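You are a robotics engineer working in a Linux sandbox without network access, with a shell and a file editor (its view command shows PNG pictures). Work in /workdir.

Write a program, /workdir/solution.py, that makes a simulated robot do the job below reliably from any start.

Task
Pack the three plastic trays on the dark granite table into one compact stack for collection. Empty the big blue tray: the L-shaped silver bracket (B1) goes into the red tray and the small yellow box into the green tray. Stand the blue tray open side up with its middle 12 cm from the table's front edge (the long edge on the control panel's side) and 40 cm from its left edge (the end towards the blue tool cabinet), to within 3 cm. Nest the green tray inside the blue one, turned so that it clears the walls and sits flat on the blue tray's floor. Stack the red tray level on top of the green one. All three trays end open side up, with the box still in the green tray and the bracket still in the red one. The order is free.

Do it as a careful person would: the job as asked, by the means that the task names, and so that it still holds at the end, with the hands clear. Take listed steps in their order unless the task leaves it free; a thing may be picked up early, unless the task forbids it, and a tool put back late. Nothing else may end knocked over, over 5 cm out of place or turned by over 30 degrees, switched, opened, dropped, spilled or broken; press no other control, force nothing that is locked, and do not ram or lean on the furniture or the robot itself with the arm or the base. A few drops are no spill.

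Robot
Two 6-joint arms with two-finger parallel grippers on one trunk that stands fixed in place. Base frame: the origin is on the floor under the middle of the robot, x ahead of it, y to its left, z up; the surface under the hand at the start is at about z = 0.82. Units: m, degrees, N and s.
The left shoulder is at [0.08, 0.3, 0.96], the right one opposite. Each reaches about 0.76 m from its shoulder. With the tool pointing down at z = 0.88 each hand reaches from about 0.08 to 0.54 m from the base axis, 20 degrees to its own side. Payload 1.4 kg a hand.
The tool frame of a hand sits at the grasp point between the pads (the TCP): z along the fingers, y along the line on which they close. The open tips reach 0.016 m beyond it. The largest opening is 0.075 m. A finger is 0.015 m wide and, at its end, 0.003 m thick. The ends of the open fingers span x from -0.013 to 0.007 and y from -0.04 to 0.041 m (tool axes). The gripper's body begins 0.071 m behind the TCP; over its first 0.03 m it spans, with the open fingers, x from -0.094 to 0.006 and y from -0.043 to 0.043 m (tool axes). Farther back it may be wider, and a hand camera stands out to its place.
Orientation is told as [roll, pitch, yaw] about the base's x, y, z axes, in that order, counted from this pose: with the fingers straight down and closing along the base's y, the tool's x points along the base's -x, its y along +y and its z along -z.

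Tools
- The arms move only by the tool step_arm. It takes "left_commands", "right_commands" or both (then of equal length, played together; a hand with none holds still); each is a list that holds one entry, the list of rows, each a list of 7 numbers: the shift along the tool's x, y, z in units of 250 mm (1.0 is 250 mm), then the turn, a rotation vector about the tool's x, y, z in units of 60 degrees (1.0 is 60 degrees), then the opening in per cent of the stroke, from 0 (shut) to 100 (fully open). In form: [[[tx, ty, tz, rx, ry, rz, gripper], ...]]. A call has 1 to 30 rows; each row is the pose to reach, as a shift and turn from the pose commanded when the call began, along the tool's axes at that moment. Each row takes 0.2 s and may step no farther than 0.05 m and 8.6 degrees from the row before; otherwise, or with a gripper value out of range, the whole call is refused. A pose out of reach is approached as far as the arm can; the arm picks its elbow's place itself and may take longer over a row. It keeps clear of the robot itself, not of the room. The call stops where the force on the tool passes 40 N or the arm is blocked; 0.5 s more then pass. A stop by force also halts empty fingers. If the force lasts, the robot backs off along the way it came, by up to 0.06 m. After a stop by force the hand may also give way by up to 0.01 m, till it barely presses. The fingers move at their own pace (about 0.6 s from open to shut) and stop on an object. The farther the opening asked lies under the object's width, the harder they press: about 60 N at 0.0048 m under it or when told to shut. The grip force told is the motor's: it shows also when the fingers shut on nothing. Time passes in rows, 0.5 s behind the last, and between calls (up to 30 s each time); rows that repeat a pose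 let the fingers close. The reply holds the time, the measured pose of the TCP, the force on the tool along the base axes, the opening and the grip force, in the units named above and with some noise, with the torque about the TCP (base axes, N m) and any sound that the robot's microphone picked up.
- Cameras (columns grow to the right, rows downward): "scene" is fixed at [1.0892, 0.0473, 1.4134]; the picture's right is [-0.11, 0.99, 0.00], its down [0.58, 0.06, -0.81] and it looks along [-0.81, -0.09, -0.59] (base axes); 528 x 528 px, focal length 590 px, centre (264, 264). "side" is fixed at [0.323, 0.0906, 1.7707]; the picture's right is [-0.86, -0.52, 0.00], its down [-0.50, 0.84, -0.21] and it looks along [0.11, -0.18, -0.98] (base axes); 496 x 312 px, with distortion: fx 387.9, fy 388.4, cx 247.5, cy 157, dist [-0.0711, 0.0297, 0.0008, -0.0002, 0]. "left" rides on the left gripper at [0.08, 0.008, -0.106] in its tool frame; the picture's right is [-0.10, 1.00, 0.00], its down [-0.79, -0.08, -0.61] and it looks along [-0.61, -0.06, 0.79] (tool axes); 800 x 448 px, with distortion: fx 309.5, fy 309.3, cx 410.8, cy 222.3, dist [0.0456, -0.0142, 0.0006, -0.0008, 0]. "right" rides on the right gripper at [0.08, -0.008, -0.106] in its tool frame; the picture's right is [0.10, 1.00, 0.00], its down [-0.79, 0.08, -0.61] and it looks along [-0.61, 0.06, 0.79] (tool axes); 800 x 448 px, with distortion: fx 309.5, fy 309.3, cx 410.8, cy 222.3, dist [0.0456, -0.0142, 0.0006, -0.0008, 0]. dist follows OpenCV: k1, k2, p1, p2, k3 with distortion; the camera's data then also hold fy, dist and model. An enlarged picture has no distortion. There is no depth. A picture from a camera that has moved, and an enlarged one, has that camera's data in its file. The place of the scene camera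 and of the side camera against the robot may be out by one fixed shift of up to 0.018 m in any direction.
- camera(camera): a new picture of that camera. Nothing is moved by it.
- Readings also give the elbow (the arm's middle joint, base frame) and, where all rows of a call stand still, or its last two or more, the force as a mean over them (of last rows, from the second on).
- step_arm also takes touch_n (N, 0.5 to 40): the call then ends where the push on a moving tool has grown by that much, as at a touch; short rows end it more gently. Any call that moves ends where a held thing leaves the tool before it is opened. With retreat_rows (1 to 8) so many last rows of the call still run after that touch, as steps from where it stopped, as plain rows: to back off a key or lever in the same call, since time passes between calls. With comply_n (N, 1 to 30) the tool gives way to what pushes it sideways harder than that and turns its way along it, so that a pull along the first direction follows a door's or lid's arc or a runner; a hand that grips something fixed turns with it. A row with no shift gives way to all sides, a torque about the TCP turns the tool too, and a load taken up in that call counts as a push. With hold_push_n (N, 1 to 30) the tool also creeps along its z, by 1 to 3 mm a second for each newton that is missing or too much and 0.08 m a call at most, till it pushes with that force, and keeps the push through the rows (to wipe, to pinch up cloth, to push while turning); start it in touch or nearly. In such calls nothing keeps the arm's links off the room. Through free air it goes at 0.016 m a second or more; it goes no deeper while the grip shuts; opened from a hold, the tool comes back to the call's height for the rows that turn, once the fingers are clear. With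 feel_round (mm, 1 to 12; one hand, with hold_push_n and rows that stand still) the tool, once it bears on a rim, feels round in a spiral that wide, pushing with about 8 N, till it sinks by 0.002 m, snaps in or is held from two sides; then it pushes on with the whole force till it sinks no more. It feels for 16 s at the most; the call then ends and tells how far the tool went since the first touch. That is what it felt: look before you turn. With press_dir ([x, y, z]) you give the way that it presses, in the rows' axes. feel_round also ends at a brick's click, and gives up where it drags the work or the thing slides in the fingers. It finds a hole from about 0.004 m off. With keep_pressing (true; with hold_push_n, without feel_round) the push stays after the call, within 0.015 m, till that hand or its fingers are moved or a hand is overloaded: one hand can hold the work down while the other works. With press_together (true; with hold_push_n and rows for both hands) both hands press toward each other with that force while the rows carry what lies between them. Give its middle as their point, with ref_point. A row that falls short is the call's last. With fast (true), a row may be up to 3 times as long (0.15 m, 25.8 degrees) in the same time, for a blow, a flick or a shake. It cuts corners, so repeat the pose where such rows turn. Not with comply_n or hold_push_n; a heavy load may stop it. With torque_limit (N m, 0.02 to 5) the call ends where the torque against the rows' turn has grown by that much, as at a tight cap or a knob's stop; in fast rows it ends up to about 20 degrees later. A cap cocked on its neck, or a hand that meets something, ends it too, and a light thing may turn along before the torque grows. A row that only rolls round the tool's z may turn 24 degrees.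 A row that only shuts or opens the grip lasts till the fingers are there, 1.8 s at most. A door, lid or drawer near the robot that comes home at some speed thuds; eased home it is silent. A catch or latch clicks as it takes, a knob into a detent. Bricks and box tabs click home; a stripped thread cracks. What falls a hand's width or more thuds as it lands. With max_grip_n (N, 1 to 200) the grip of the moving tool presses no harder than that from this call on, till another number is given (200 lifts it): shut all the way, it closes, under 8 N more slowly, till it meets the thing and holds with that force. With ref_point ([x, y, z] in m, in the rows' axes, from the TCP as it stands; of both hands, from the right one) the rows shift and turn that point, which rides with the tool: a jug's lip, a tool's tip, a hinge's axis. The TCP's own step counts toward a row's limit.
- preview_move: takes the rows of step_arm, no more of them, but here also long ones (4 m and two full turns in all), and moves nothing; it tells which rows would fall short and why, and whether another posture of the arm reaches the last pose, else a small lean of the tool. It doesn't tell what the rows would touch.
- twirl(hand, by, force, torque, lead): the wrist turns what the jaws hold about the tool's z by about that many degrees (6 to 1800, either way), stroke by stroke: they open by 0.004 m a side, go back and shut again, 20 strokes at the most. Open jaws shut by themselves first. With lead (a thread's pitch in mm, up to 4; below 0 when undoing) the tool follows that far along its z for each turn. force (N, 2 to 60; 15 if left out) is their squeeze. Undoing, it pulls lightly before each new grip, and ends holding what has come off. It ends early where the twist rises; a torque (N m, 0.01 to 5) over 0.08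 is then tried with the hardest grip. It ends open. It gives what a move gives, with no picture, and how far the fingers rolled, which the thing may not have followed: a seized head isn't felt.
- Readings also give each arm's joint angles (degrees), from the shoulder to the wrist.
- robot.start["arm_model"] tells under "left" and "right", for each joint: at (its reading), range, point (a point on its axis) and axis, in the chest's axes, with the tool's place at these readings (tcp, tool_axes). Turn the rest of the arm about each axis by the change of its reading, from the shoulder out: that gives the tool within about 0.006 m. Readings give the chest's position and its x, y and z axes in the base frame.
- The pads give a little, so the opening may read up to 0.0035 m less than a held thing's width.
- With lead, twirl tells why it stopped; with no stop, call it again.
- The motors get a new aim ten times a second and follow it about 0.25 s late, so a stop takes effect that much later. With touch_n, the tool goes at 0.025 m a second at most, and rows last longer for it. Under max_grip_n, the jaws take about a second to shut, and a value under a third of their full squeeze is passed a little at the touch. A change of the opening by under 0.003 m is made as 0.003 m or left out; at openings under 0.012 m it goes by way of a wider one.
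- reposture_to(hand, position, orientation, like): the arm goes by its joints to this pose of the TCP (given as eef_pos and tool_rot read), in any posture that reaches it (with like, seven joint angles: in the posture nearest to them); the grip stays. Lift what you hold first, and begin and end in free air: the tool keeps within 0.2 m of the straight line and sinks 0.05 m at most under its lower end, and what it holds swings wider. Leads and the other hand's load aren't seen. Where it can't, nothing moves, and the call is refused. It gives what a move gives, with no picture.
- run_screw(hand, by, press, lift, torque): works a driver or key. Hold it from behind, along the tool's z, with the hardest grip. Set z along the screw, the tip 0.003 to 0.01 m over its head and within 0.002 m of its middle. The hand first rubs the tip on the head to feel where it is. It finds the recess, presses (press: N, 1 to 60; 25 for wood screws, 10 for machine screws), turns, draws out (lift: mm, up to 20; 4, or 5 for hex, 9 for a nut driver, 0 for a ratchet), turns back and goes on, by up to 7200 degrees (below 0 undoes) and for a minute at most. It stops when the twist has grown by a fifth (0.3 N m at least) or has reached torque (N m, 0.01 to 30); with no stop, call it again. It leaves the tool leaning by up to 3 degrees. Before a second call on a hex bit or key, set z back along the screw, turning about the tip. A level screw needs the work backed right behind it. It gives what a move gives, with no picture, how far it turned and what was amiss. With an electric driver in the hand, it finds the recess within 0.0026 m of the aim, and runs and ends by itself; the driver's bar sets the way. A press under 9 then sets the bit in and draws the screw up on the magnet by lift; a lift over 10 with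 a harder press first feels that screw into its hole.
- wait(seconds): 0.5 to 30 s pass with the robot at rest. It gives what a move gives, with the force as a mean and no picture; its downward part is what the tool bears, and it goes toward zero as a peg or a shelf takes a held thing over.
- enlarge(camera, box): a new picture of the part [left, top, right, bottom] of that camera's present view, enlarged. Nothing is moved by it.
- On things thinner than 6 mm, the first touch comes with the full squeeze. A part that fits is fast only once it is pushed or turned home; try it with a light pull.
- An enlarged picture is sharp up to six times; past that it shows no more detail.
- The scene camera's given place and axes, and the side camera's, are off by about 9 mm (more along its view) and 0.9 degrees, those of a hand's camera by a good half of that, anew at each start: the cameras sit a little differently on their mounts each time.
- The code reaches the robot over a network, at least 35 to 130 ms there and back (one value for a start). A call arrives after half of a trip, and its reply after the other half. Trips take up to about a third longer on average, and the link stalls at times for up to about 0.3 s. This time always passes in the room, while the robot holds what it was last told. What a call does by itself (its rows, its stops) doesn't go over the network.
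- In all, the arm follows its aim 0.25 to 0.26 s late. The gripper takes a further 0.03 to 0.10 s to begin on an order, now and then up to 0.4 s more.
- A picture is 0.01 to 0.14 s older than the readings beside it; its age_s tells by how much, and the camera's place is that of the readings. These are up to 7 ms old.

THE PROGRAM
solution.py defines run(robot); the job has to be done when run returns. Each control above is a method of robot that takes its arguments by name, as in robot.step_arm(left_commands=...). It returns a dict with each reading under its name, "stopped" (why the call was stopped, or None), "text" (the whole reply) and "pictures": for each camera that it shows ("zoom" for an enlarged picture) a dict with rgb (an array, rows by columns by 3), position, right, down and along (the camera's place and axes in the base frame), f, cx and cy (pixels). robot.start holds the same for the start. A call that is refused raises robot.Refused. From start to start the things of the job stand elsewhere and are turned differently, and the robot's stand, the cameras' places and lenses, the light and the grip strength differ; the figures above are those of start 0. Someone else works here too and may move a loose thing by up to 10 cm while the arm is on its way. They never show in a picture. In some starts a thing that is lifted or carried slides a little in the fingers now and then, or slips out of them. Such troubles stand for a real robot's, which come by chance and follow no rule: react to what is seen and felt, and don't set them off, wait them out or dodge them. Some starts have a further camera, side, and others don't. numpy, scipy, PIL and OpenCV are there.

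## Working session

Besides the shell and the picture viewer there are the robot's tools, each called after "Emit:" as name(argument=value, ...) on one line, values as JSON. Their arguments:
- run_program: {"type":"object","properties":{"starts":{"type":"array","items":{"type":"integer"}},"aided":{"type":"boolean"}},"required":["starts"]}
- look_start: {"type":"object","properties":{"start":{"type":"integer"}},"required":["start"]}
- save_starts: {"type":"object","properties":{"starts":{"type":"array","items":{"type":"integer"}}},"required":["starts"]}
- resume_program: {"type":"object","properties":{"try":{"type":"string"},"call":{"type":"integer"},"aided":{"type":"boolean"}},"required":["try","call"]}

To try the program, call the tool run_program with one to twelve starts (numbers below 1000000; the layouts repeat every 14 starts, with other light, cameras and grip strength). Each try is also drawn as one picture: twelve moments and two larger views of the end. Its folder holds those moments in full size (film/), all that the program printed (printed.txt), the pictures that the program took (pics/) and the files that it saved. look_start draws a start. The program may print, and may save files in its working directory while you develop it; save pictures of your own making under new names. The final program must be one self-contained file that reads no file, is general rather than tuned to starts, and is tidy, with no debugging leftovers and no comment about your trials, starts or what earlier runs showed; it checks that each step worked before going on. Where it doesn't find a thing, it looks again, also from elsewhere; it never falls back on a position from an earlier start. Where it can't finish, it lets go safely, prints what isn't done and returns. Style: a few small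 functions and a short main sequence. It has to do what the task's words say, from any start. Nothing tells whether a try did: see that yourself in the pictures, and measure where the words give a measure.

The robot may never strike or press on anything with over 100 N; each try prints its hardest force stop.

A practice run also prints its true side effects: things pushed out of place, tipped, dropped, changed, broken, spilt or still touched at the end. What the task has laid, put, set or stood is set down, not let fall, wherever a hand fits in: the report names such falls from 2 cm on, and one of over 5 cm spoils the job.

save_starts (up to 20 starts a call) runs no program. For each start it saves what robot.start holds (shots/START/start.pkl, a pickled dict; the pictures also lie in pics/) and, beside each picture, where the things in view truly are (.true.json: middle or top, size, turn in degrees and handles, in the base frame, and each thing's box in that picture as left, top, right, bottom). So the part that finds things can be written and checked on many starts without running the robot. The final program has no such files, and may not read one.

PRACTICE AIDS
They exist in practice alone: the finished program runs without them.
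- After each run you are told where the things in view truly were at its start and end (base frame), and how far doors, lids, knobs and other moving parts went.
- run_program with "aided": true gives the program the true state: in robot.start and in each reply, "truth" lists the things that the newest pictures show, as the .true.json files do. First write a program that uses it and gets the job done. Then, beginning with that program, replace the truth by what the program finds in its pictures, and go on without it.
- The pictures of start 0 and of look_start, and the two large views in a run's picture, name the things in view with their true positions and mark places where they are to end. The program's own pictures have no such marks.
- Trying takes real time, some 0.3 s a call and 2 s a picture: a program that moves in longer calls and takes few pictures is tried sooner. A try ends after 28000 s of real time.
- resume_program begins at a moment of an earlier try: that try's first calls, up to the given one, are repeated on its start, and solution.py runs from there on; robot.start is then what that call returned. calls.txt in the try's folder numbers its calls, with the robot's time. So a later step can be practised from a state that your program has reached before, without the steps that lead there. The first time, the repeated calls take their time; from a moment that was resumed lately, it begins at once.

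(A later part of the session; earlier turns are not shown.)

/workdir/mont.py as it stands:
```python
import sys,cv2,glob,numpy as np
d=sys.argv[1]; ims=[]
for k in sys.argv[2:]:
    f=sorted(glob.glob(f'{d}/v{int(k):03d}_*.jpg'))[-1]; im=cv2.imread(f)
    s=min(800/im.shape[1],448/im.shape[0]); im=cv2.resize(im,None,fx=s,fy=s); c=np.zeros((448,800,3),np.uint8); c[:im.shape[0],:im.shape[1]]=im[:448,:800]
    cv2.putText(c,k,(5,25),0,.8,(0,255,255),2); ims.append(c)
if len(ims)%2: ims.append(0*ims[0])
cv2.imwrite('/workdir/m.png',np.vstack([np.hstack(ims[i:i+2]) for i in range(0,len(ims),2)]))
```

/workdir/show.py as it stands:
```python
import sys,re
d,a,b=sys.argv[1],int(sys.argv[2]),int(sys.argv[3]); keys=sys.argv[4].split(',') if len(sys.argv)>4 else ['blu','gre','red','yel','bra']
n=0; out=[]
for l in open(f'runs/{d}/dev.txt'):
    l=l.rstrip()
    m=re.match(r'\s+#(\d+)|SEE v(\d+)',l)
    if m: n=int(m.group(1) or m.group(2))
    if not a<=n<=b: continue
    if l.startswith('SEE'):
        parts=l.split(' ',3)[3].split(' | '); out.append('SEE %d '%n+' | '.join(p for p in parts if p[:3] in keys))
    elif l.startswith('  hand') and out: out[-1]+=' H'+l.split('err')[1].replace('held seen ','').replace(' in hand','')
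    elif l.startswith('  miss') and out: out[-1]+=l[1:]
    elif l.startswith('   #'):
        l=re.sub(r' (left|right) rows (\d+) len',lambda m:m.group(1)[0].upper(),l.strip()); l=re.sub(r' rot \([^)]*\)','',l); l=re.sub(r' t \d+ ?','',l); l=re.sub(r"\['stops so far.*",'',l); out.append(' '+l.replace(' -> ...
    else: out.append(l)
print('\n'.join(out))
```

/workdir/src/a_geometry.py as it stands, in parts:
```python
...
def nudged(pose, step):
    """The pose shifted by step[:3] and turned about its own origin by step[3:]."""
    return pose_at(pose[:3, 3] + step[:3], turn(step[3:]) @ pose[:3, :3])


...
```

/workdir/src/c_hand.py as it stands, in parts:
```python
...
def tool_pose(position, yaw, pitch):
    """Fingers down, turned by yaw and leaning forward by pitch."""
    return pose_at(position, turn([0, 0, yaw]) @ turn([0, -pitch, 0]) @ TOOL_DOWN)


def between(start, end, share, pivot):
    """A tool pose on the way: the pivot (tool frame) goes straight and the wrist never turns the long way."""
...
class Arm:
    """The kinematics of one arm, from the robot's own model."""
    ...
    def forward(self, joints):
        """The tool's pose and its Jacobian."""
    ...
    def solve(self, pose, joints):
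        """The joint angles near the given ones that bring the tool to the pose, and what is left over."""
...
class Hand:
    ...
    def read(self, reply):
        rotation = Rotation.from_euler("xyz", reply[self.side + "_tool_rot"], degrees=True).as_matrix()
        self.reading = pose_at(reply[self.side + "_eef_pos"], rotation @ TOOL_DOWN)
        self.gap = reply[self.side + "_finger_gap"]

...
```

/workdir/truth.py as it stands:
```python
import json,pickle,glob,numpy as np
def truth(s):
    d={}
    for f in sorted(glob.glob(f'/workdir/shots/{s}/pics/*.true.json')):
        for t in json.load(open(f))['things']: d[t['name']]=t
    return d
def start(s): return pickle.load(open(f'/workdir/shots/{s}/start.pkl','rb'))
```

View /workdir/m.png

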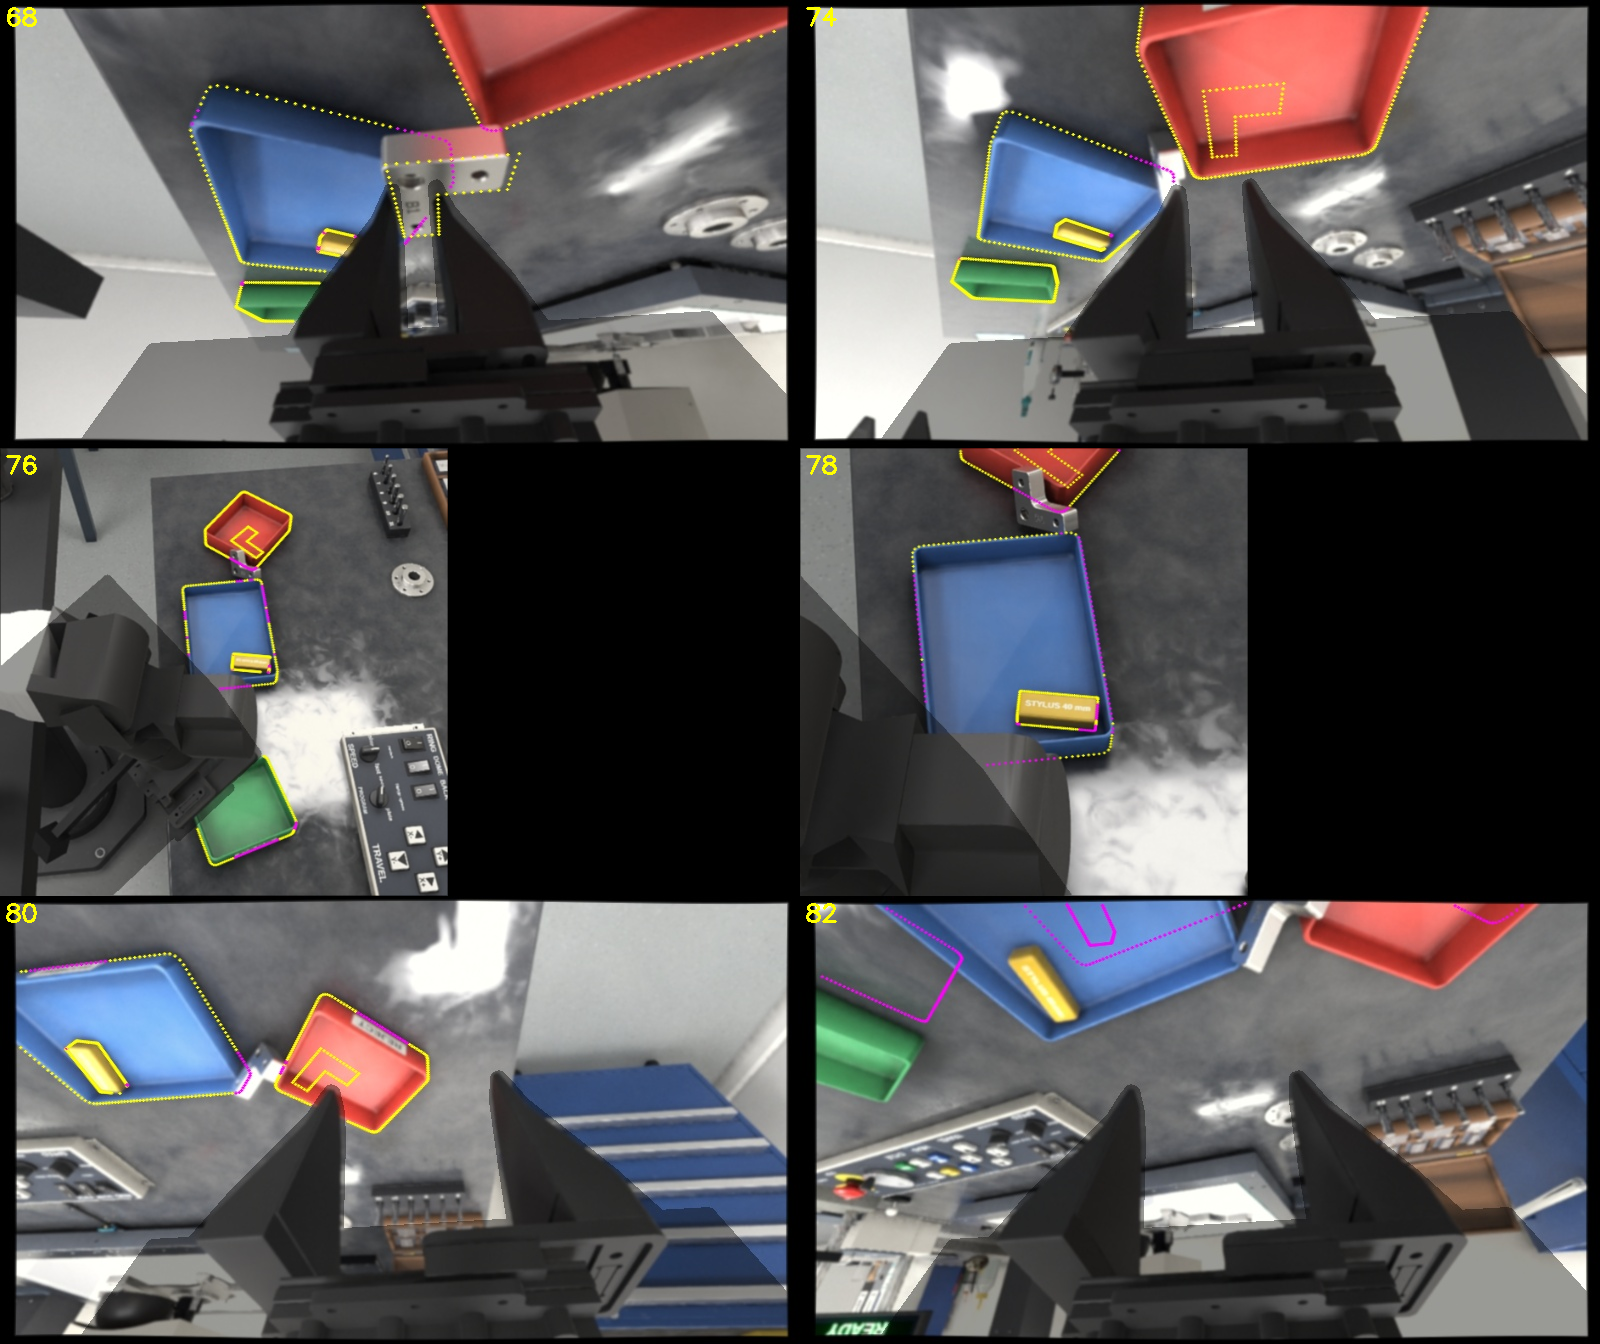

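```bash
cd /workdir && grep -E "^   #(75|79|81|83|84|85|86|87|88|89|90|92|94|103|104|106) " runs/016_start29/dev.txt | cut -c1-420; sed -n 78,92p runs/016_start29/calls.txt | cut -c1-250; cat kin.py | head -60
```

```text
   #75 left rows 16 len 272 g100 -> (356,363,1041) rot (-1,-19,-32) F (0,-1,-2) gap 74.9 t 115  
   #79 left rows 11 len 142 g100 -> (419,242,1010) rot (-3,-13,4) F (-6,0,-4) gap 74.9 t 119  
   #81 left rows 14 len 263 g100 -> (509,12,1027) rot (-7,-31,-11) F (-1,0,-2) gap 74.9 t 123  
   #83 left rows 19 len 482 g100 -> (440,32,840) rot (-1,-5,-18) F (-11,9,0) gap 74.9 t 126 stopped in row 13 (left hand): the force on the tool passed its limit at 48 N (the readings are from after the stop); the commanded pose is now the measured one ['stops so far: 1, the hardest at 48 N', 'stopped in row 13 (left hand): the force on the tool passed its limit at 48 N (the readings are from after the stop); the com
   #84 left rows 9 len 8 g100 -> (444,34,842) rot (-4,-4,-17) F (-6,3,2) gap 74.9 t 128  ['stops so far: 1, the hardest at 48 N']
   #85 left rows 8 len 2 g100 -> (444,33,841) rot (-4,-4,-17) F (-6,4,2) gap 74.9 t 131  ['stops so far: 1, the hardest at 48 N']
   #86 left rows 8 len 1 g100 -> (444,32,841) rot (-4,-4,-16) F (3,-1,6) gap 74.9 t 133  ['stops so far: 1, the hardest at 48 N']
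   #87 left rows 22 len 156 g100 -> (484,116,847) rot (-16,-6,-24) F (-8,-9,9) gap 74.1 t 138  ['stops so far: 1, the hardest at 48 N']
   #88 left rows 19 len 64 g100 -> (505,177,850) rot (-24,-12,-28) F (-9,-10,10) gap 73.6 t 142  ['stops so far: 1, the hardest at 48 N']
   #89 left rows 18 len 49 g100 -> (516,218,852) rot (-28,-19,-30) F (3,-10,13) gap 73.6 t 146  ['stops so far: 1, the hardest at 48 N']
   #90 right rows 11 len 137 g100 -> (419,-245,1006) rot (-4,-14,2) F (-5,-1,-3) gap 74.6 t 149  ['stops so far: 1, the hardest at 48 N']
   #92 right rows 15 len 265 g100 -> (489,-40,1007) rot (-2,-24,17) F (-2,-2,-2) gap 74.6 t 152  ['stops so far: 1, the hardest at 48 N']
   #94 right rows 20 len 359 g100 -> (354,-370,1038) rot (-5,-13,38) F (2,0,-0) gap 74.6 t 158  ['stops so far: 1, the hardest at 48 N']
   #103 left rows 7 len 40 g100 -> (520,226,852) rot (-29,-21,-32) F (-7,-5,10) gap 74.1 t 171  ['stops so far: 1, the hardest at 48 N']
   #104 left rows 7 len 5 g100 -> (522,227,853) rot (-29,-23,-32) F (1,-2,13) gap 74.1 t 173  ['stops so far: 1, the hardest at 48 N']
   #106 left rows 17 len 94 g100 -> (530,266,851) rot (-25,-26,-34) F (-0,-11,12) gap 73.8 t 179  ['stops so far: 1, the hardest at 48 N']
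78 116.2 s enlarge
79 119.0 s step_arm
80 119.1 s camera
81 122.7 s step_arm
82 122.8 s camera
83 126.1 s step_arm
84 128.5 s step_arm
85 130.7 s step_arm
86 132.9 s step_arm
87 137.9 s step_arm
88 142.3 s step_arm
89 146.5 s step_arm
90 149.3 s step_arm
91 149.4 s camera
92 152.2 s step_arm
import numpy as np
from scipy.spatial.transform import Rotation as Rot
from truth import *
DOWN=np.diag([-1.,1,-1])
def rv(v): return Rot.from_rotvec(v).as_matrix()
class Kin:
    def __init__(s,st,side):
        m=st['arm_model'][side]; k=[0,1,3,4,5,6]
        s.at=np.radians(m['at'])[k]; s.ax=np.array(m['axis'])[k]; s.pt=np.array(m['point'])[k]+st['chest position']
        s.rng=np.radians(m['range'])[k]; s.p=np.array(m['tcp'])+st['chest position']; s.R=np.array(m['tool_axes']).T
    def fk(s,q):
        R=np.eye(3);t=np.zeros(3);A=[];P=[]
        for a,p,d in zip(s.ax,s.pt,q-s.at):
            A.append(R@a);P.append(R@p+t)
            r=rv(a*d); t=t+R@(p-r@p); R=R@r
        p=R@s.p+t; A=np.array(A);P=np.array(P)
        return p,R@s.R,np.vstack([np.cross(A,p-P).T,A.T])
    def ik(s,p,R,q=None):
        q=s.at.copy() if q is None else q.copy()
        for i in range(60):
            p0,R0,J=s.fk(q)
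            e=np.r_[p-p0,0.2*Rot.from_matrix(R@R0.T).as_rotvec()]
            if np.linalg.norm(e)<2e-4: break
            J[3:]*=0.2
            d=J.T@np.linalg.solve(J@J.T+1e-4*np.eye(6),e)
            q=np.clip(q+d*min(1,0.4/np.abs(d).max()),s.rng[:,0],s.rng[:,1])
        return q,np.linalg.norm(e)
def ori(yaw,pitch): return rv([0,0,np.radians(yaw)])@rv([0,-np.radians(pitch),0])@DOWN
if __name__=='__main__':
    K=Kin(start(0),'left')
    for z in (0.84,0.92):
      print('z',z)
      for pitch in (-10,0,10,20,30,40):
        out=[]
        for yaw in (0,20,45,70,90,110):
            best=0;q=None
            for r in np.arange(0.35,0.8,0.005):
                q,e=K.ik(np.array([0.06+r,0.3,z]),ori(yaw,pitch),q)
                if e<1e-3: best=r;qb=q
                elif best: break
            out.append('%.3f'%best)
        print(pitch,out,np.degrees(qb).round())
```

```bash
cd /workdir && python - <<'E'
import pickle,numpy as np
s=pickle.load(open('runs/016_start29/snaps.pkl','rb'))[0]
print(s.keys())
for k,v in s['arm_model']['left'].items(): print(k,v)
print(s['left_joint angles'], s['chest position'])
E
```

```text
dict_keys(['stopped', 'text', 'time', 'left_eef_pos', 'left_tool_rot', 'left_ft_force', 'left_wrist_torque', 'left_finger_gap', 'left_gripper_force', 'left_joint angles', 'left_elbow', 'right_eef_pos', 'right_tool_rot', 'right_ft_force', 'right_wrist_torque', 'right_finger_gap', 'right_gripper_force', 'right_joint angles', 'right_elbow', 'chest position', 'chest axes', 'truth', 'pictures', 'arm_model'])
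at [-0.28, 26.52, 0.0, 93.01, 59.88, 90.41, -0.29]
range [[-148.0, 173.0], [-88.0, 118.0], [0.0, 0.0], [2.0, 175.0], [-88.0, 88.0], [2.0, 178.0], [-118.0, 118.0]]
point [[0.06, 0.3, -0.0409], [0.08, 0.3001, 0.0], [0.08, 0.3001, 0.0], [0.1979, 0.3006, 0.2362], [0.4406, 0.3018, 0.1677], [0.4809, 0.302, 0.0941], [0.4417, 0.3021, 0.0584]]
axis [[0.0, 0.0, -1.0], [-0.0049, 1.0, 0.0], [0.0, 0.0, 0.0], [-0.0049, 1.0, 0.0], [-0.0049, 1.0, 0.0], [0.9999, 0.0049, 0.0102], [-0.0102, -0.0073, 0.9999]]
slides [False, False, False, False, False, False, False]
tcp [0.3991, 0.3031, -0.0731]
tool_axes [[-1.0, 0.0002, -0.0102], [0.0001, 1.0, 0.0073], [0.0102, 0.0073, -0.9999]]
[-0.3, 26.5, 0.0, 93.0, 59.9, 90.4, -0.3] [0.0001, -0.0001, 0.9598]
```

```bash
cd /workdir && cat replay.py && cat > t18.py <<'E'
import pickle,numpy as np,sys
import importlib.util
src=''.join(open('src/'+f).read() for f in ('a_geometry.py','b_vision.py','c_hand.py','d_world.py','e_job.py'))
S=type(sys)('S'); exec(src,S.__dict__)
st=pickle.load(open('runs/016_start29/snaps.pkl','rb'))[0]
D=np.pi/180
arm=S.Arm(st['arm_model']['left'],st['chest position'])
err=np.r_[0,.006,-.007,1*D,4*D,-4*D]
poses=[S.tool_pose([.36,.37,1.03],-35*D,15*D)]+[S.tool_pose([x,y,1.0],yaw*D,10*D) for x,y,yaw in ((0.42, 0.25, 0), (0.46, 0.02, -20), (0.32, 0.08, -30))]
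q=arm.solve(S.nudged(poses[0],-err),arm.rest)[0]
for a,b in zip(poses,poses[1:]):
    print()
    a=S.nudged(arm.forward(q)[0],err)
    for s in np.linspace(0,1,11):
        q,e=arm.solve(S.nudged(S.between(a,b,s,np.zeros(3)),-err),q)
        print((q/D).round(),'%.4f'%e,(arm.forward(q)[0][:3,3]*1000).round())
E
python t18.py
```

```text
import pickle,glob,cv2,numpy as np,os,sys,importlib.util
def load_code():
    src=''.join(open(f).read() for f in sorted(glob.glob('/workdir/src/[a-e]_*.py')))
    dev=open('/workdir/src/z_dev.py').read(); src+=dev[:dev.index('class Spy')]
    m=type(sys)('S'); exec(compile(src,'S','exec'),m.__dict__); return m
S=load_code()
rgb=lambda f: cv2.imread(f)[:,:,::-1].copy()
class Fake:
    def __init__(s,d):
        s.d=d; s.start,s.shots,s.snaps=pickle.load(open(d+'/snaps.pkl','rb'))
        for c,p in s.start['pictures'].items(): p['rgb']=rgb(f'{d}/pics/000_{c}.png')
        s.files=[f for f in sorted(glob.glob(d+'/pics/*.png'),key=lambda f:int(os.path.basename(f).split('_')[0])) if not os.path.basename(f).startswith('000')]
        assert len(s.files)==len(s.shots),(len(s.files),len(s.shots)); s.k=0; s.n=0
    def pic(s,k): c,p=s.shots[k]; return dict(p,rgb=rgb(s.files[k]))
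    def camera(s,**k):
        s.k+=1; c=s.shots[s.k-1][0]; p=s.pic(s.k-1); return {'pictures':{c:p,'zoom':p,'scene':p}}
    enlarge=camera
    def world(s,i):
        kind,st,arg,truth=s.snaps[i]; w=S.World(s); T=lambda j: None if j is None else w.things[j]
        for t,(p,b,f,*l) in zip(w.things,st["things"]): t.pose,t.base,t.flat,t.lost=p,T(b),f,bool(l and l[0]); len(l)>1 and l[1]<0 and t.turn_over()
        for h,v in zip(w.hands,st['hands']):
            for k,x in v.items(): setattr(h,k,x)
            h.held=T(v['held'])
        w.scene_pose,w.place=st['scene'],st['place']; s.k=st['shot']; s.n=st['n']
        S.TRUTH.clear(); S.TRUTH.update(truth); return w
    def find(s,n):
        for i,(kind,st,arg,_) in enumerate(s.snaps):
            if st['n']+(0 if kind=='scan' else 1 if arg[1] is None else 2)==n: return i
    def play(s,i):
        kind,st,arg,truth=s.snaps[i]; w=s.world(i)
        if kind=='scan':
            s.k-=1; v=w.scene_view() if s.shots[s.k][0] in('scene','zoom') else None
            return w,v,w.scan(v),None
        h=w.hands[arg[0]=='right']; seen=w.look(h,arg[1]); return w,h.last_view,seen,h
def runs(*ns): return [d for n in ns for d in sorted(glob.glob(f'/workdir/runs/{n}_*')) if os.path.exists(d+'/snaps.pkl')]

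[-13.   2.  89.  74.  78. -43.] 0.0000 [ 360.  364. 1037.]
[-10.   3.  89.  73.  80. -37.] 0.0000 [ 366.  352. 1034.]
[ -8.   4.  88.  72.  81. -31.] 0.0000 [ 372.  340. 1031.]
[ -5.   5.  88.  71.  83. -25.] 0.0000 [ 378.  328. 1028.]
[ -3.   6.  87.  70.  85. -19.] 0.0000 [ 384.  316. 1025.]
[ -1.   8.  86.  70.  86. -14.] 0.0000 [ 390.  304. 1022.]
[ 1.  9. 85. 70. 87. -8.] 0.0000 [ 396.  292. 1019.]
[ 3. 11. 83. 70. 89. -3.] 0.0000 [ 402.  280. 1016.]
[ 5. 13. 82. 70. 90.  2.] 0.0000 [ 408.  268. 1013.]
[ 7. 15. 80. 71. 91.  7.] 0.0000 [ 414.  256. 1010.]
[ 8. 17. 77. 71. 92. 12.] 0.0000 [ 420.  244. 1007.]

[ 8. 17. 77. 71. 92. 12.] 0.0000 [ 420.  244. 1007.]
[12. 19. 75. 72. 92. 14.] 0.0000 [ 424.  221. 1007.]
[15. 22. 72. 73. 93. 15.] 0.0000 [ 428.  198. 1007.]
[18. 24. 68. 74. 93. 16.] 0.0000 [ 432.  175. 1007.]
[21. 28. 63. 76. 94. 17.] 0.0000 [ 436.  152. 1007.]
[24. 31. 57. 78. 94. 18.] 0.0001 [ 440.  129. 1007.]
[27. 36. 50. 81. 94. 18.] 0.0000 [ 444.  106. 1007.]
[29. 41. 41. 84. 94. 19.] 0.0028 [ 450.   82. 1007.]
[31. 47. 31. 84. 95. 19.] 0.0232 [ 466.   51. 1007.]
[34. 56. 13. 84. 95. 19.] 0.0624 [ 492.   13. 1012.]
[36. 63.  6. 84. 95. 19.] 0.0669 [495. -11. 987.]

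[36. 63.  6. 84. 95. 19.] 0.0000 [495. -11. 987.]
[36. 67.  6. 84. 95. 18.] 0.0397 [494. -14. 955.]
[36. 72.  6. 84. 95. 18.] 0.0916 [490. -15. 909.]
[37. 78.  6. 84. 94. 17.] 0.1491 [481. -13. 856.]
[37. 84.  6. 84. 94. 17.] 0.2076 [469.  -6. 801.]
[37. 91.  6. 84. 94. 17.] 0.2695 [449.   6. 742.]
[37. 99.  6. 84. 94. 17.] 0.3345 [420.  26. 681.]
[ 38. 108.   6.  84.  94.  16.] 0.4012 [382.  53. 619.]
[ 38. 114.   6.  84.  94.  16.] 0.4467 [350.  76. 579.]
[ 38. 114.   6.  84.  94.  16.] 0.4471 [349.  74. 579.]
[ 38. 114.   6.  84.  94.  16.] 0.4483 [348.  73. 579.]
```

```bash
cd /workdir && python show.py 016_start38 82 116 blu,gre,yel | cut -c1-300; python mont.py runs/016_start38 90 92 93 95 97 99
```

```text
 #82R 0 g0(437,-6,845) F (-0,1,0) 21.3
 #83R 61 g0(436,-8,890) F (0,1,-2) 21.3 miss (-1,-2,-3)
SEE 84 blu* (411,50,0) 90 t0 e(-2,0,0)0 T0 | gre* (467,-184,0) -52 t0 e(1,-0,0)-0 T0 | yel! (439,-12,48) -179 t1 e(-1,-0,-1)-0 T1 H (-0,-3,-4) (-2,1,2) False (-1,-1,13)
INJECT slip yellow box row 4 of 8
 #85R 88 g39(450,-93,895) F (9,6,2) 29.4
 #86R 0 g0(450,-94,895) F (1,0,-2) 0.0 miss (-0,2,3)
 #87R 0 g47(450,-94,895) F (0,1,-2) 35.0
 #88R 52 g47(413,-107,927) F (4,2,0) 35.0 miss (1,1,2)
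SEE 90 blu* (411,50,0) 91 t0 e(-2,0,0)1 T0 | gre (467,-184,0) -52 t0 e(54,46,0)-0 T0 | yel! (453,-96,0) -161 t0 e(1,-24,-3)48 T90 H (2,-5,-3) (-1,1,1)
 #91R 283 g100(358,-366,1031) F (-2,3,-2) 74.9 miss (-0,-0,-2)
SEE 92 blu* (411,50,0) 91 t0 e(-2,0,0)1 T0 | gre* (413,-231,0) -51 t0 e(-0,-1,0)1 T0 | yel* (450,-72,0) 151 t0 e(-2,0,-3)0 T90
SEE 93 blu* (411,50,0) 91 t0 e(-2,0,0)1 T0 | gre (413,-231,0) -51 t0 e(-0,-1,0)1 T0 | yel (450,-72,0) 151 t0 e(-2,0,-3)0 T90
PLAN yellow box -> green tray right grip (-11,-0,19) pitch 5 heading -29 -> -6 cost 12.1 0.4s
 #94R 341 g47(424,-54,920) F (-5,-5,-2) 35.0 miss (1,-1,2)
SEE 95 blu* (411,50,0) 91 t0 e(-2,0,0)1 T0 | gre* (413,-231,0) -51 t0 e(-0,-1,0)1 T0 | yel* (450,-69,0) 152 t0 e(-2,3,-3)1 T90 H (0,-4,-0) (-1,1,2)
 #96R 62 g47(458,-72,876) F (-5,-3,-1) 35.0 miss (-2,-1,1)
SEE 97 blu* (411,51,0) 91 t0 e(-2,1,0)1 T0 | gre* (413,-231,0) -51 t0 e(-0,-1,0)1 T0 | yel (450,-69,0) 152 t0 e(-2,3,-3)1 T90 H (-1,-2,-1) (-1,1,2)
 #98R 30 g47(458,-72,896) F (-1,-1,-2) 35.0 miss (1,-1,0)
 #99R 51 g47(424,-53,924) F (4,2,1) 35.0 miss (1,0,-2)
SEE 101 blu* (411,51,0) 91 t0 e(-2,1,0)1 T0 | gre* (413,-231,0) -51 t0 e(-0,-1,0)1 T0 | yel* (450,-69,0) 152 t0 e(-2,3,-3)1 T90 H (-1,-4,-0) (-1,1,2)
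 #102R 336 g100(362,-366,1030) F (-3,2,-3) 74.9 miss (1,0,-0)
SEE 103 blu* (411,50,0) 91 t0 e(-2,0,0)1 T0 | gre* (413,-231,0) -51 t0 e(-0,-1,0)1 T0 | yel* (449,-71,0) 151 t0 e(-3,1,-3)0 T90
SEE 104 blu* (411,50,0) 91 t0 e(-2,0,0)1 T0 | gre (413,-231,0) -51 t0 e(-0,-1,0)1 T0 | yel (449,-71,0) 151 t0 e(-3,1,-3)0 T90
PLAN yellow box -> green tray right grip (-11,-0,19) pitch 5 heading -29 -> -6 cost 12.4 0.5s
 #105R 341 g47(424,-55,918) F (-5,-4,-2) 35.0 miss (-1,-1,3)
SEE 106 blu* (411,50,0) 91 t0 e(-2,0,0)1 T0 | gre* (413,-231,0) -51 t0 e(-0,-1,0)1 T0 | yel* (450,-69,0) 152 t0 e(-2,3,-3)1 T90 H (-1,-4,-0) (-1,1,2)
 #107R 61 g47(458,-70,876) F (-6,-2,-1) 35.0 miss (-2,1,0)
SEE 108 blu* (411,51,0) 91 t0 e(-2,1,0)1 T0 | gre* (413,-231,0) -51 t0 e(-0,-1,0)1 T0 | yel (450,-69,0) 152 t0 e(-2,3,-3)1 T90 H (-1,-2,-2) (-1,1,2)
 #109R 31 g47(460,-70,902) F (5,4,0) 35.0 miss (1,-0,5)
 #110R 51 g47(425,-52,925) F (3,2,-0) 35.0 miss (-0,-1,-6)
SEE 112 blu* (411,51,0) 91 t0 e(-2,1,0)1 T0 | gre* (413,-231,0) -51 t0 e(-0,-1,0)1 T0 | yel* (450,-69,0) 151 t0 e(-2,3,-3)0 T90 H (-1,-4,0) (-1,1,2)
 #113R 337 g100(361,-365,1030) F (-4,2,-3) 74.9 miss (0,1,0)
SEE 114 blu* (411,50,0) 91 t0 e(-2,0,0)1 T0 | gre* (413,-231,0) -51 t0 e(-0,-1,0)1 T0 | yel* (449,-71,0) 151 t0 e(-3,1,-3)-0 T90
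SEE 115 blu* (411,50,0) 91 t0 e(-2,0,0)1 T0 | gre (413,-231,0) -51 t0 e(-0,-1,0)1 T0 | yel (449,-71,0) 151 t0 e(-3,1,-3)-0 T90
PLAN yellow box -> green tray right grip (-11,-0,19) pitch 5 heading -29 -> -6 cost 12.4 0.6s
 #116R 341 g47(424,-55,917) F (-5,-4,-1) 35.0 miss (-1,-1,2)Traceback (most recent call last):
  File "/workdir/mont.py", line 4, in <module>
    f=sorted(glob.glob(f'{d}/v{int(k):03d}_*.jpg'))[-1]; im=cv2.imread(f)
      ~~~~~~~~~~~~~~~~~~~~~~~~~~~~~~~~~~~~~~~~~~~~~^^^^
IndexError: list index out of range
```

View /workdir/m.png

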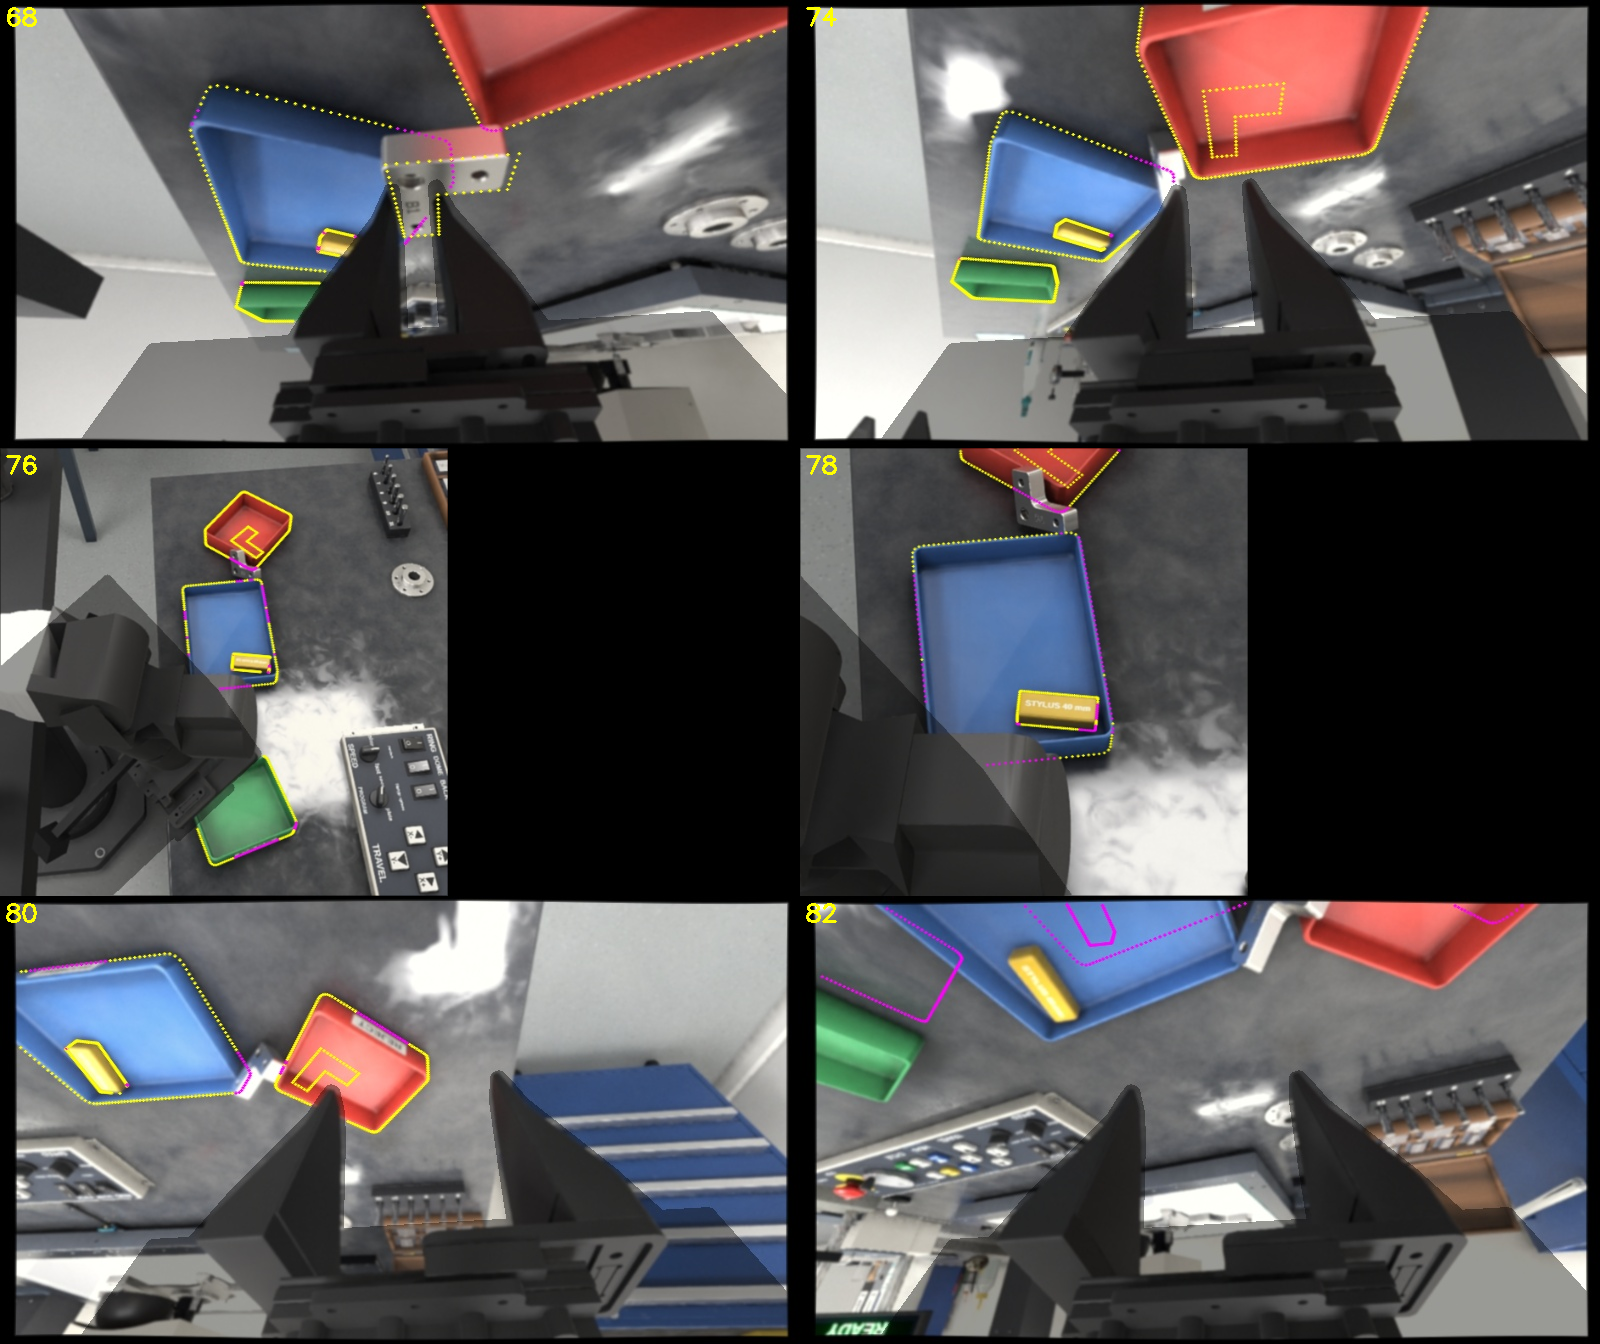

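```bash
cd /workdir && python show.py 016_start36 45 58 blu,red,bra | cut -c1-300; python mont.py runs/016_start38 93 95 97 && cp m.png m_a.png; ls runs/016_start36/*.jpg | tr '\n' ' ' | sed 's/runs.016_start36.//g'; python mont.py runs/016_start36 53 55 56 134; python - <<'E'
import cv2,numpy as np
a=cv2.imread('/workdir/m_a.png'); b=cv2.imread('/workdir/m.png'); cv2.imwrite('/workdir/m.png',np.vstack([a,b]))
E
```

```text
SEE 45 blu* (516,-48,0) 89 t0 e(1,1,0)0 T0 | red (475,161,0) -17 t0 e(1,3,0)0 T0 | bra! (546,-21,53) -91 t0 e(-3,1,1)-1 T0 H (4,10,-11) (1,3,-0) False (-12,18,17)
 #46L 95 g0(519,74,902) F (5,-3,-0) 21.1 miss (1,-0,-1)
SEE 47 blu* (516,-48,0) 89 t0 e(1,1,0)0 T0 | red* (475,161,0) -17 t0 e(1,3,0)0 T0 | bra! (510,64,54) -99 t1 e(-2,4,0)-1 T1 H (2,8,-10) (0,3,-1) False (-12,18,17)
INJECT slip bracket row 4 of 9
 #48L 88 g39(492,155,905) F (2,-1,1) 29.2
 #49L 0 g0(492,155,905) F (3,-2,-1) 0.0 miss (4,-6,4)
 #50L 0 g47(492,155,905) F (3,-1,0) 34.9
 #51L 51 g47(455,166,936) F (4,-0,-0) 34.9 miss (1,0,1)
SEE 53 blu* (516,-47,0) 89 t0 e(1,2,0)0 T0 | red* (475,161,0) -17 t0 e(1,3,0)0 T0 | bra! (483,146,4) -106 t0 e(-14,46,-31)-4 T0 H (1,7,-9) (-0,3,-1)
 #54L 240 g100(358,364,1036) F (-4,-1,-3) 75.1 miss (-0,1,-3)
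SEE 55 blu* (515,-46,0) 89 t0 e(0,3,0)0 T0 | red* (474,161,0) -17 t0 e(0,3,0)0 T0 | bra* (480,149,4) -104 t0 e(-17,49,-31)-2 T0
SEE 56 blu* (516,-46,0) 89 t0 e(1,3,0)0 T0 | red* (475,160,0) -17 t0 e(1,2,0)0 T0 | bra* (481,148,4) -102 t0 e(-16,48,-31)-0 T0
PLAN yellow box -> green tray right grip (5,-0,20) pitch 25 heading -1 -> 13 cost 15.6 0.5s
 #57R 320 g47(501,-117,915) F (-6,-2,-1) 34.9 miss (-0,-2,2)
SEE 58 blu* (516,-46,0) 89 t0 e(1,3,0)0 T0 | red (475,160,0) -17 t0 e(1,2,0)0 T0 | bra (481,148,4) -102 t0 e(-16,48,-31)-0 T0 H (-1,5,1) (1,-2,-2)
v006_0.jpg v007_1.jpg v009_2.jpg v011_3.jpg v012_4.jpg v014_5.jpg v016_6.jpg v018_7.jpg v023_8.jpg v025_9.jpg v027_10.jpg v032_11.jpg v034_12.jpg v035_13.jpg v037_14.jpg v039_15.jpg v041_16.jpg v045_17.jpg v047_18.jpg v053_19.jpg v055_20.jpg v056_21.jpg v058_22.jpg v060_23.jpg v062_24.jpg v065_25.jpg v067_26.jpg v069_27.jpg v072_28.jpg v077_29.jpg v079_30.jpg v080_31.jpg v082_32.jpg v084_33.jpg v086_34.jpg v090_35.jpg v092_36.jpg v095_37.jpg v102_38.jpg v104_39.jpg v105_40.jpg v107_41.jpg v109_42.jpg v111_43.jpg v115_44.jpg v117_45.jpg v120_46.jpg v123_47.jpg v126_48.jpg v131_49.jpg v133_50.jpg v134_51.jpg 
```

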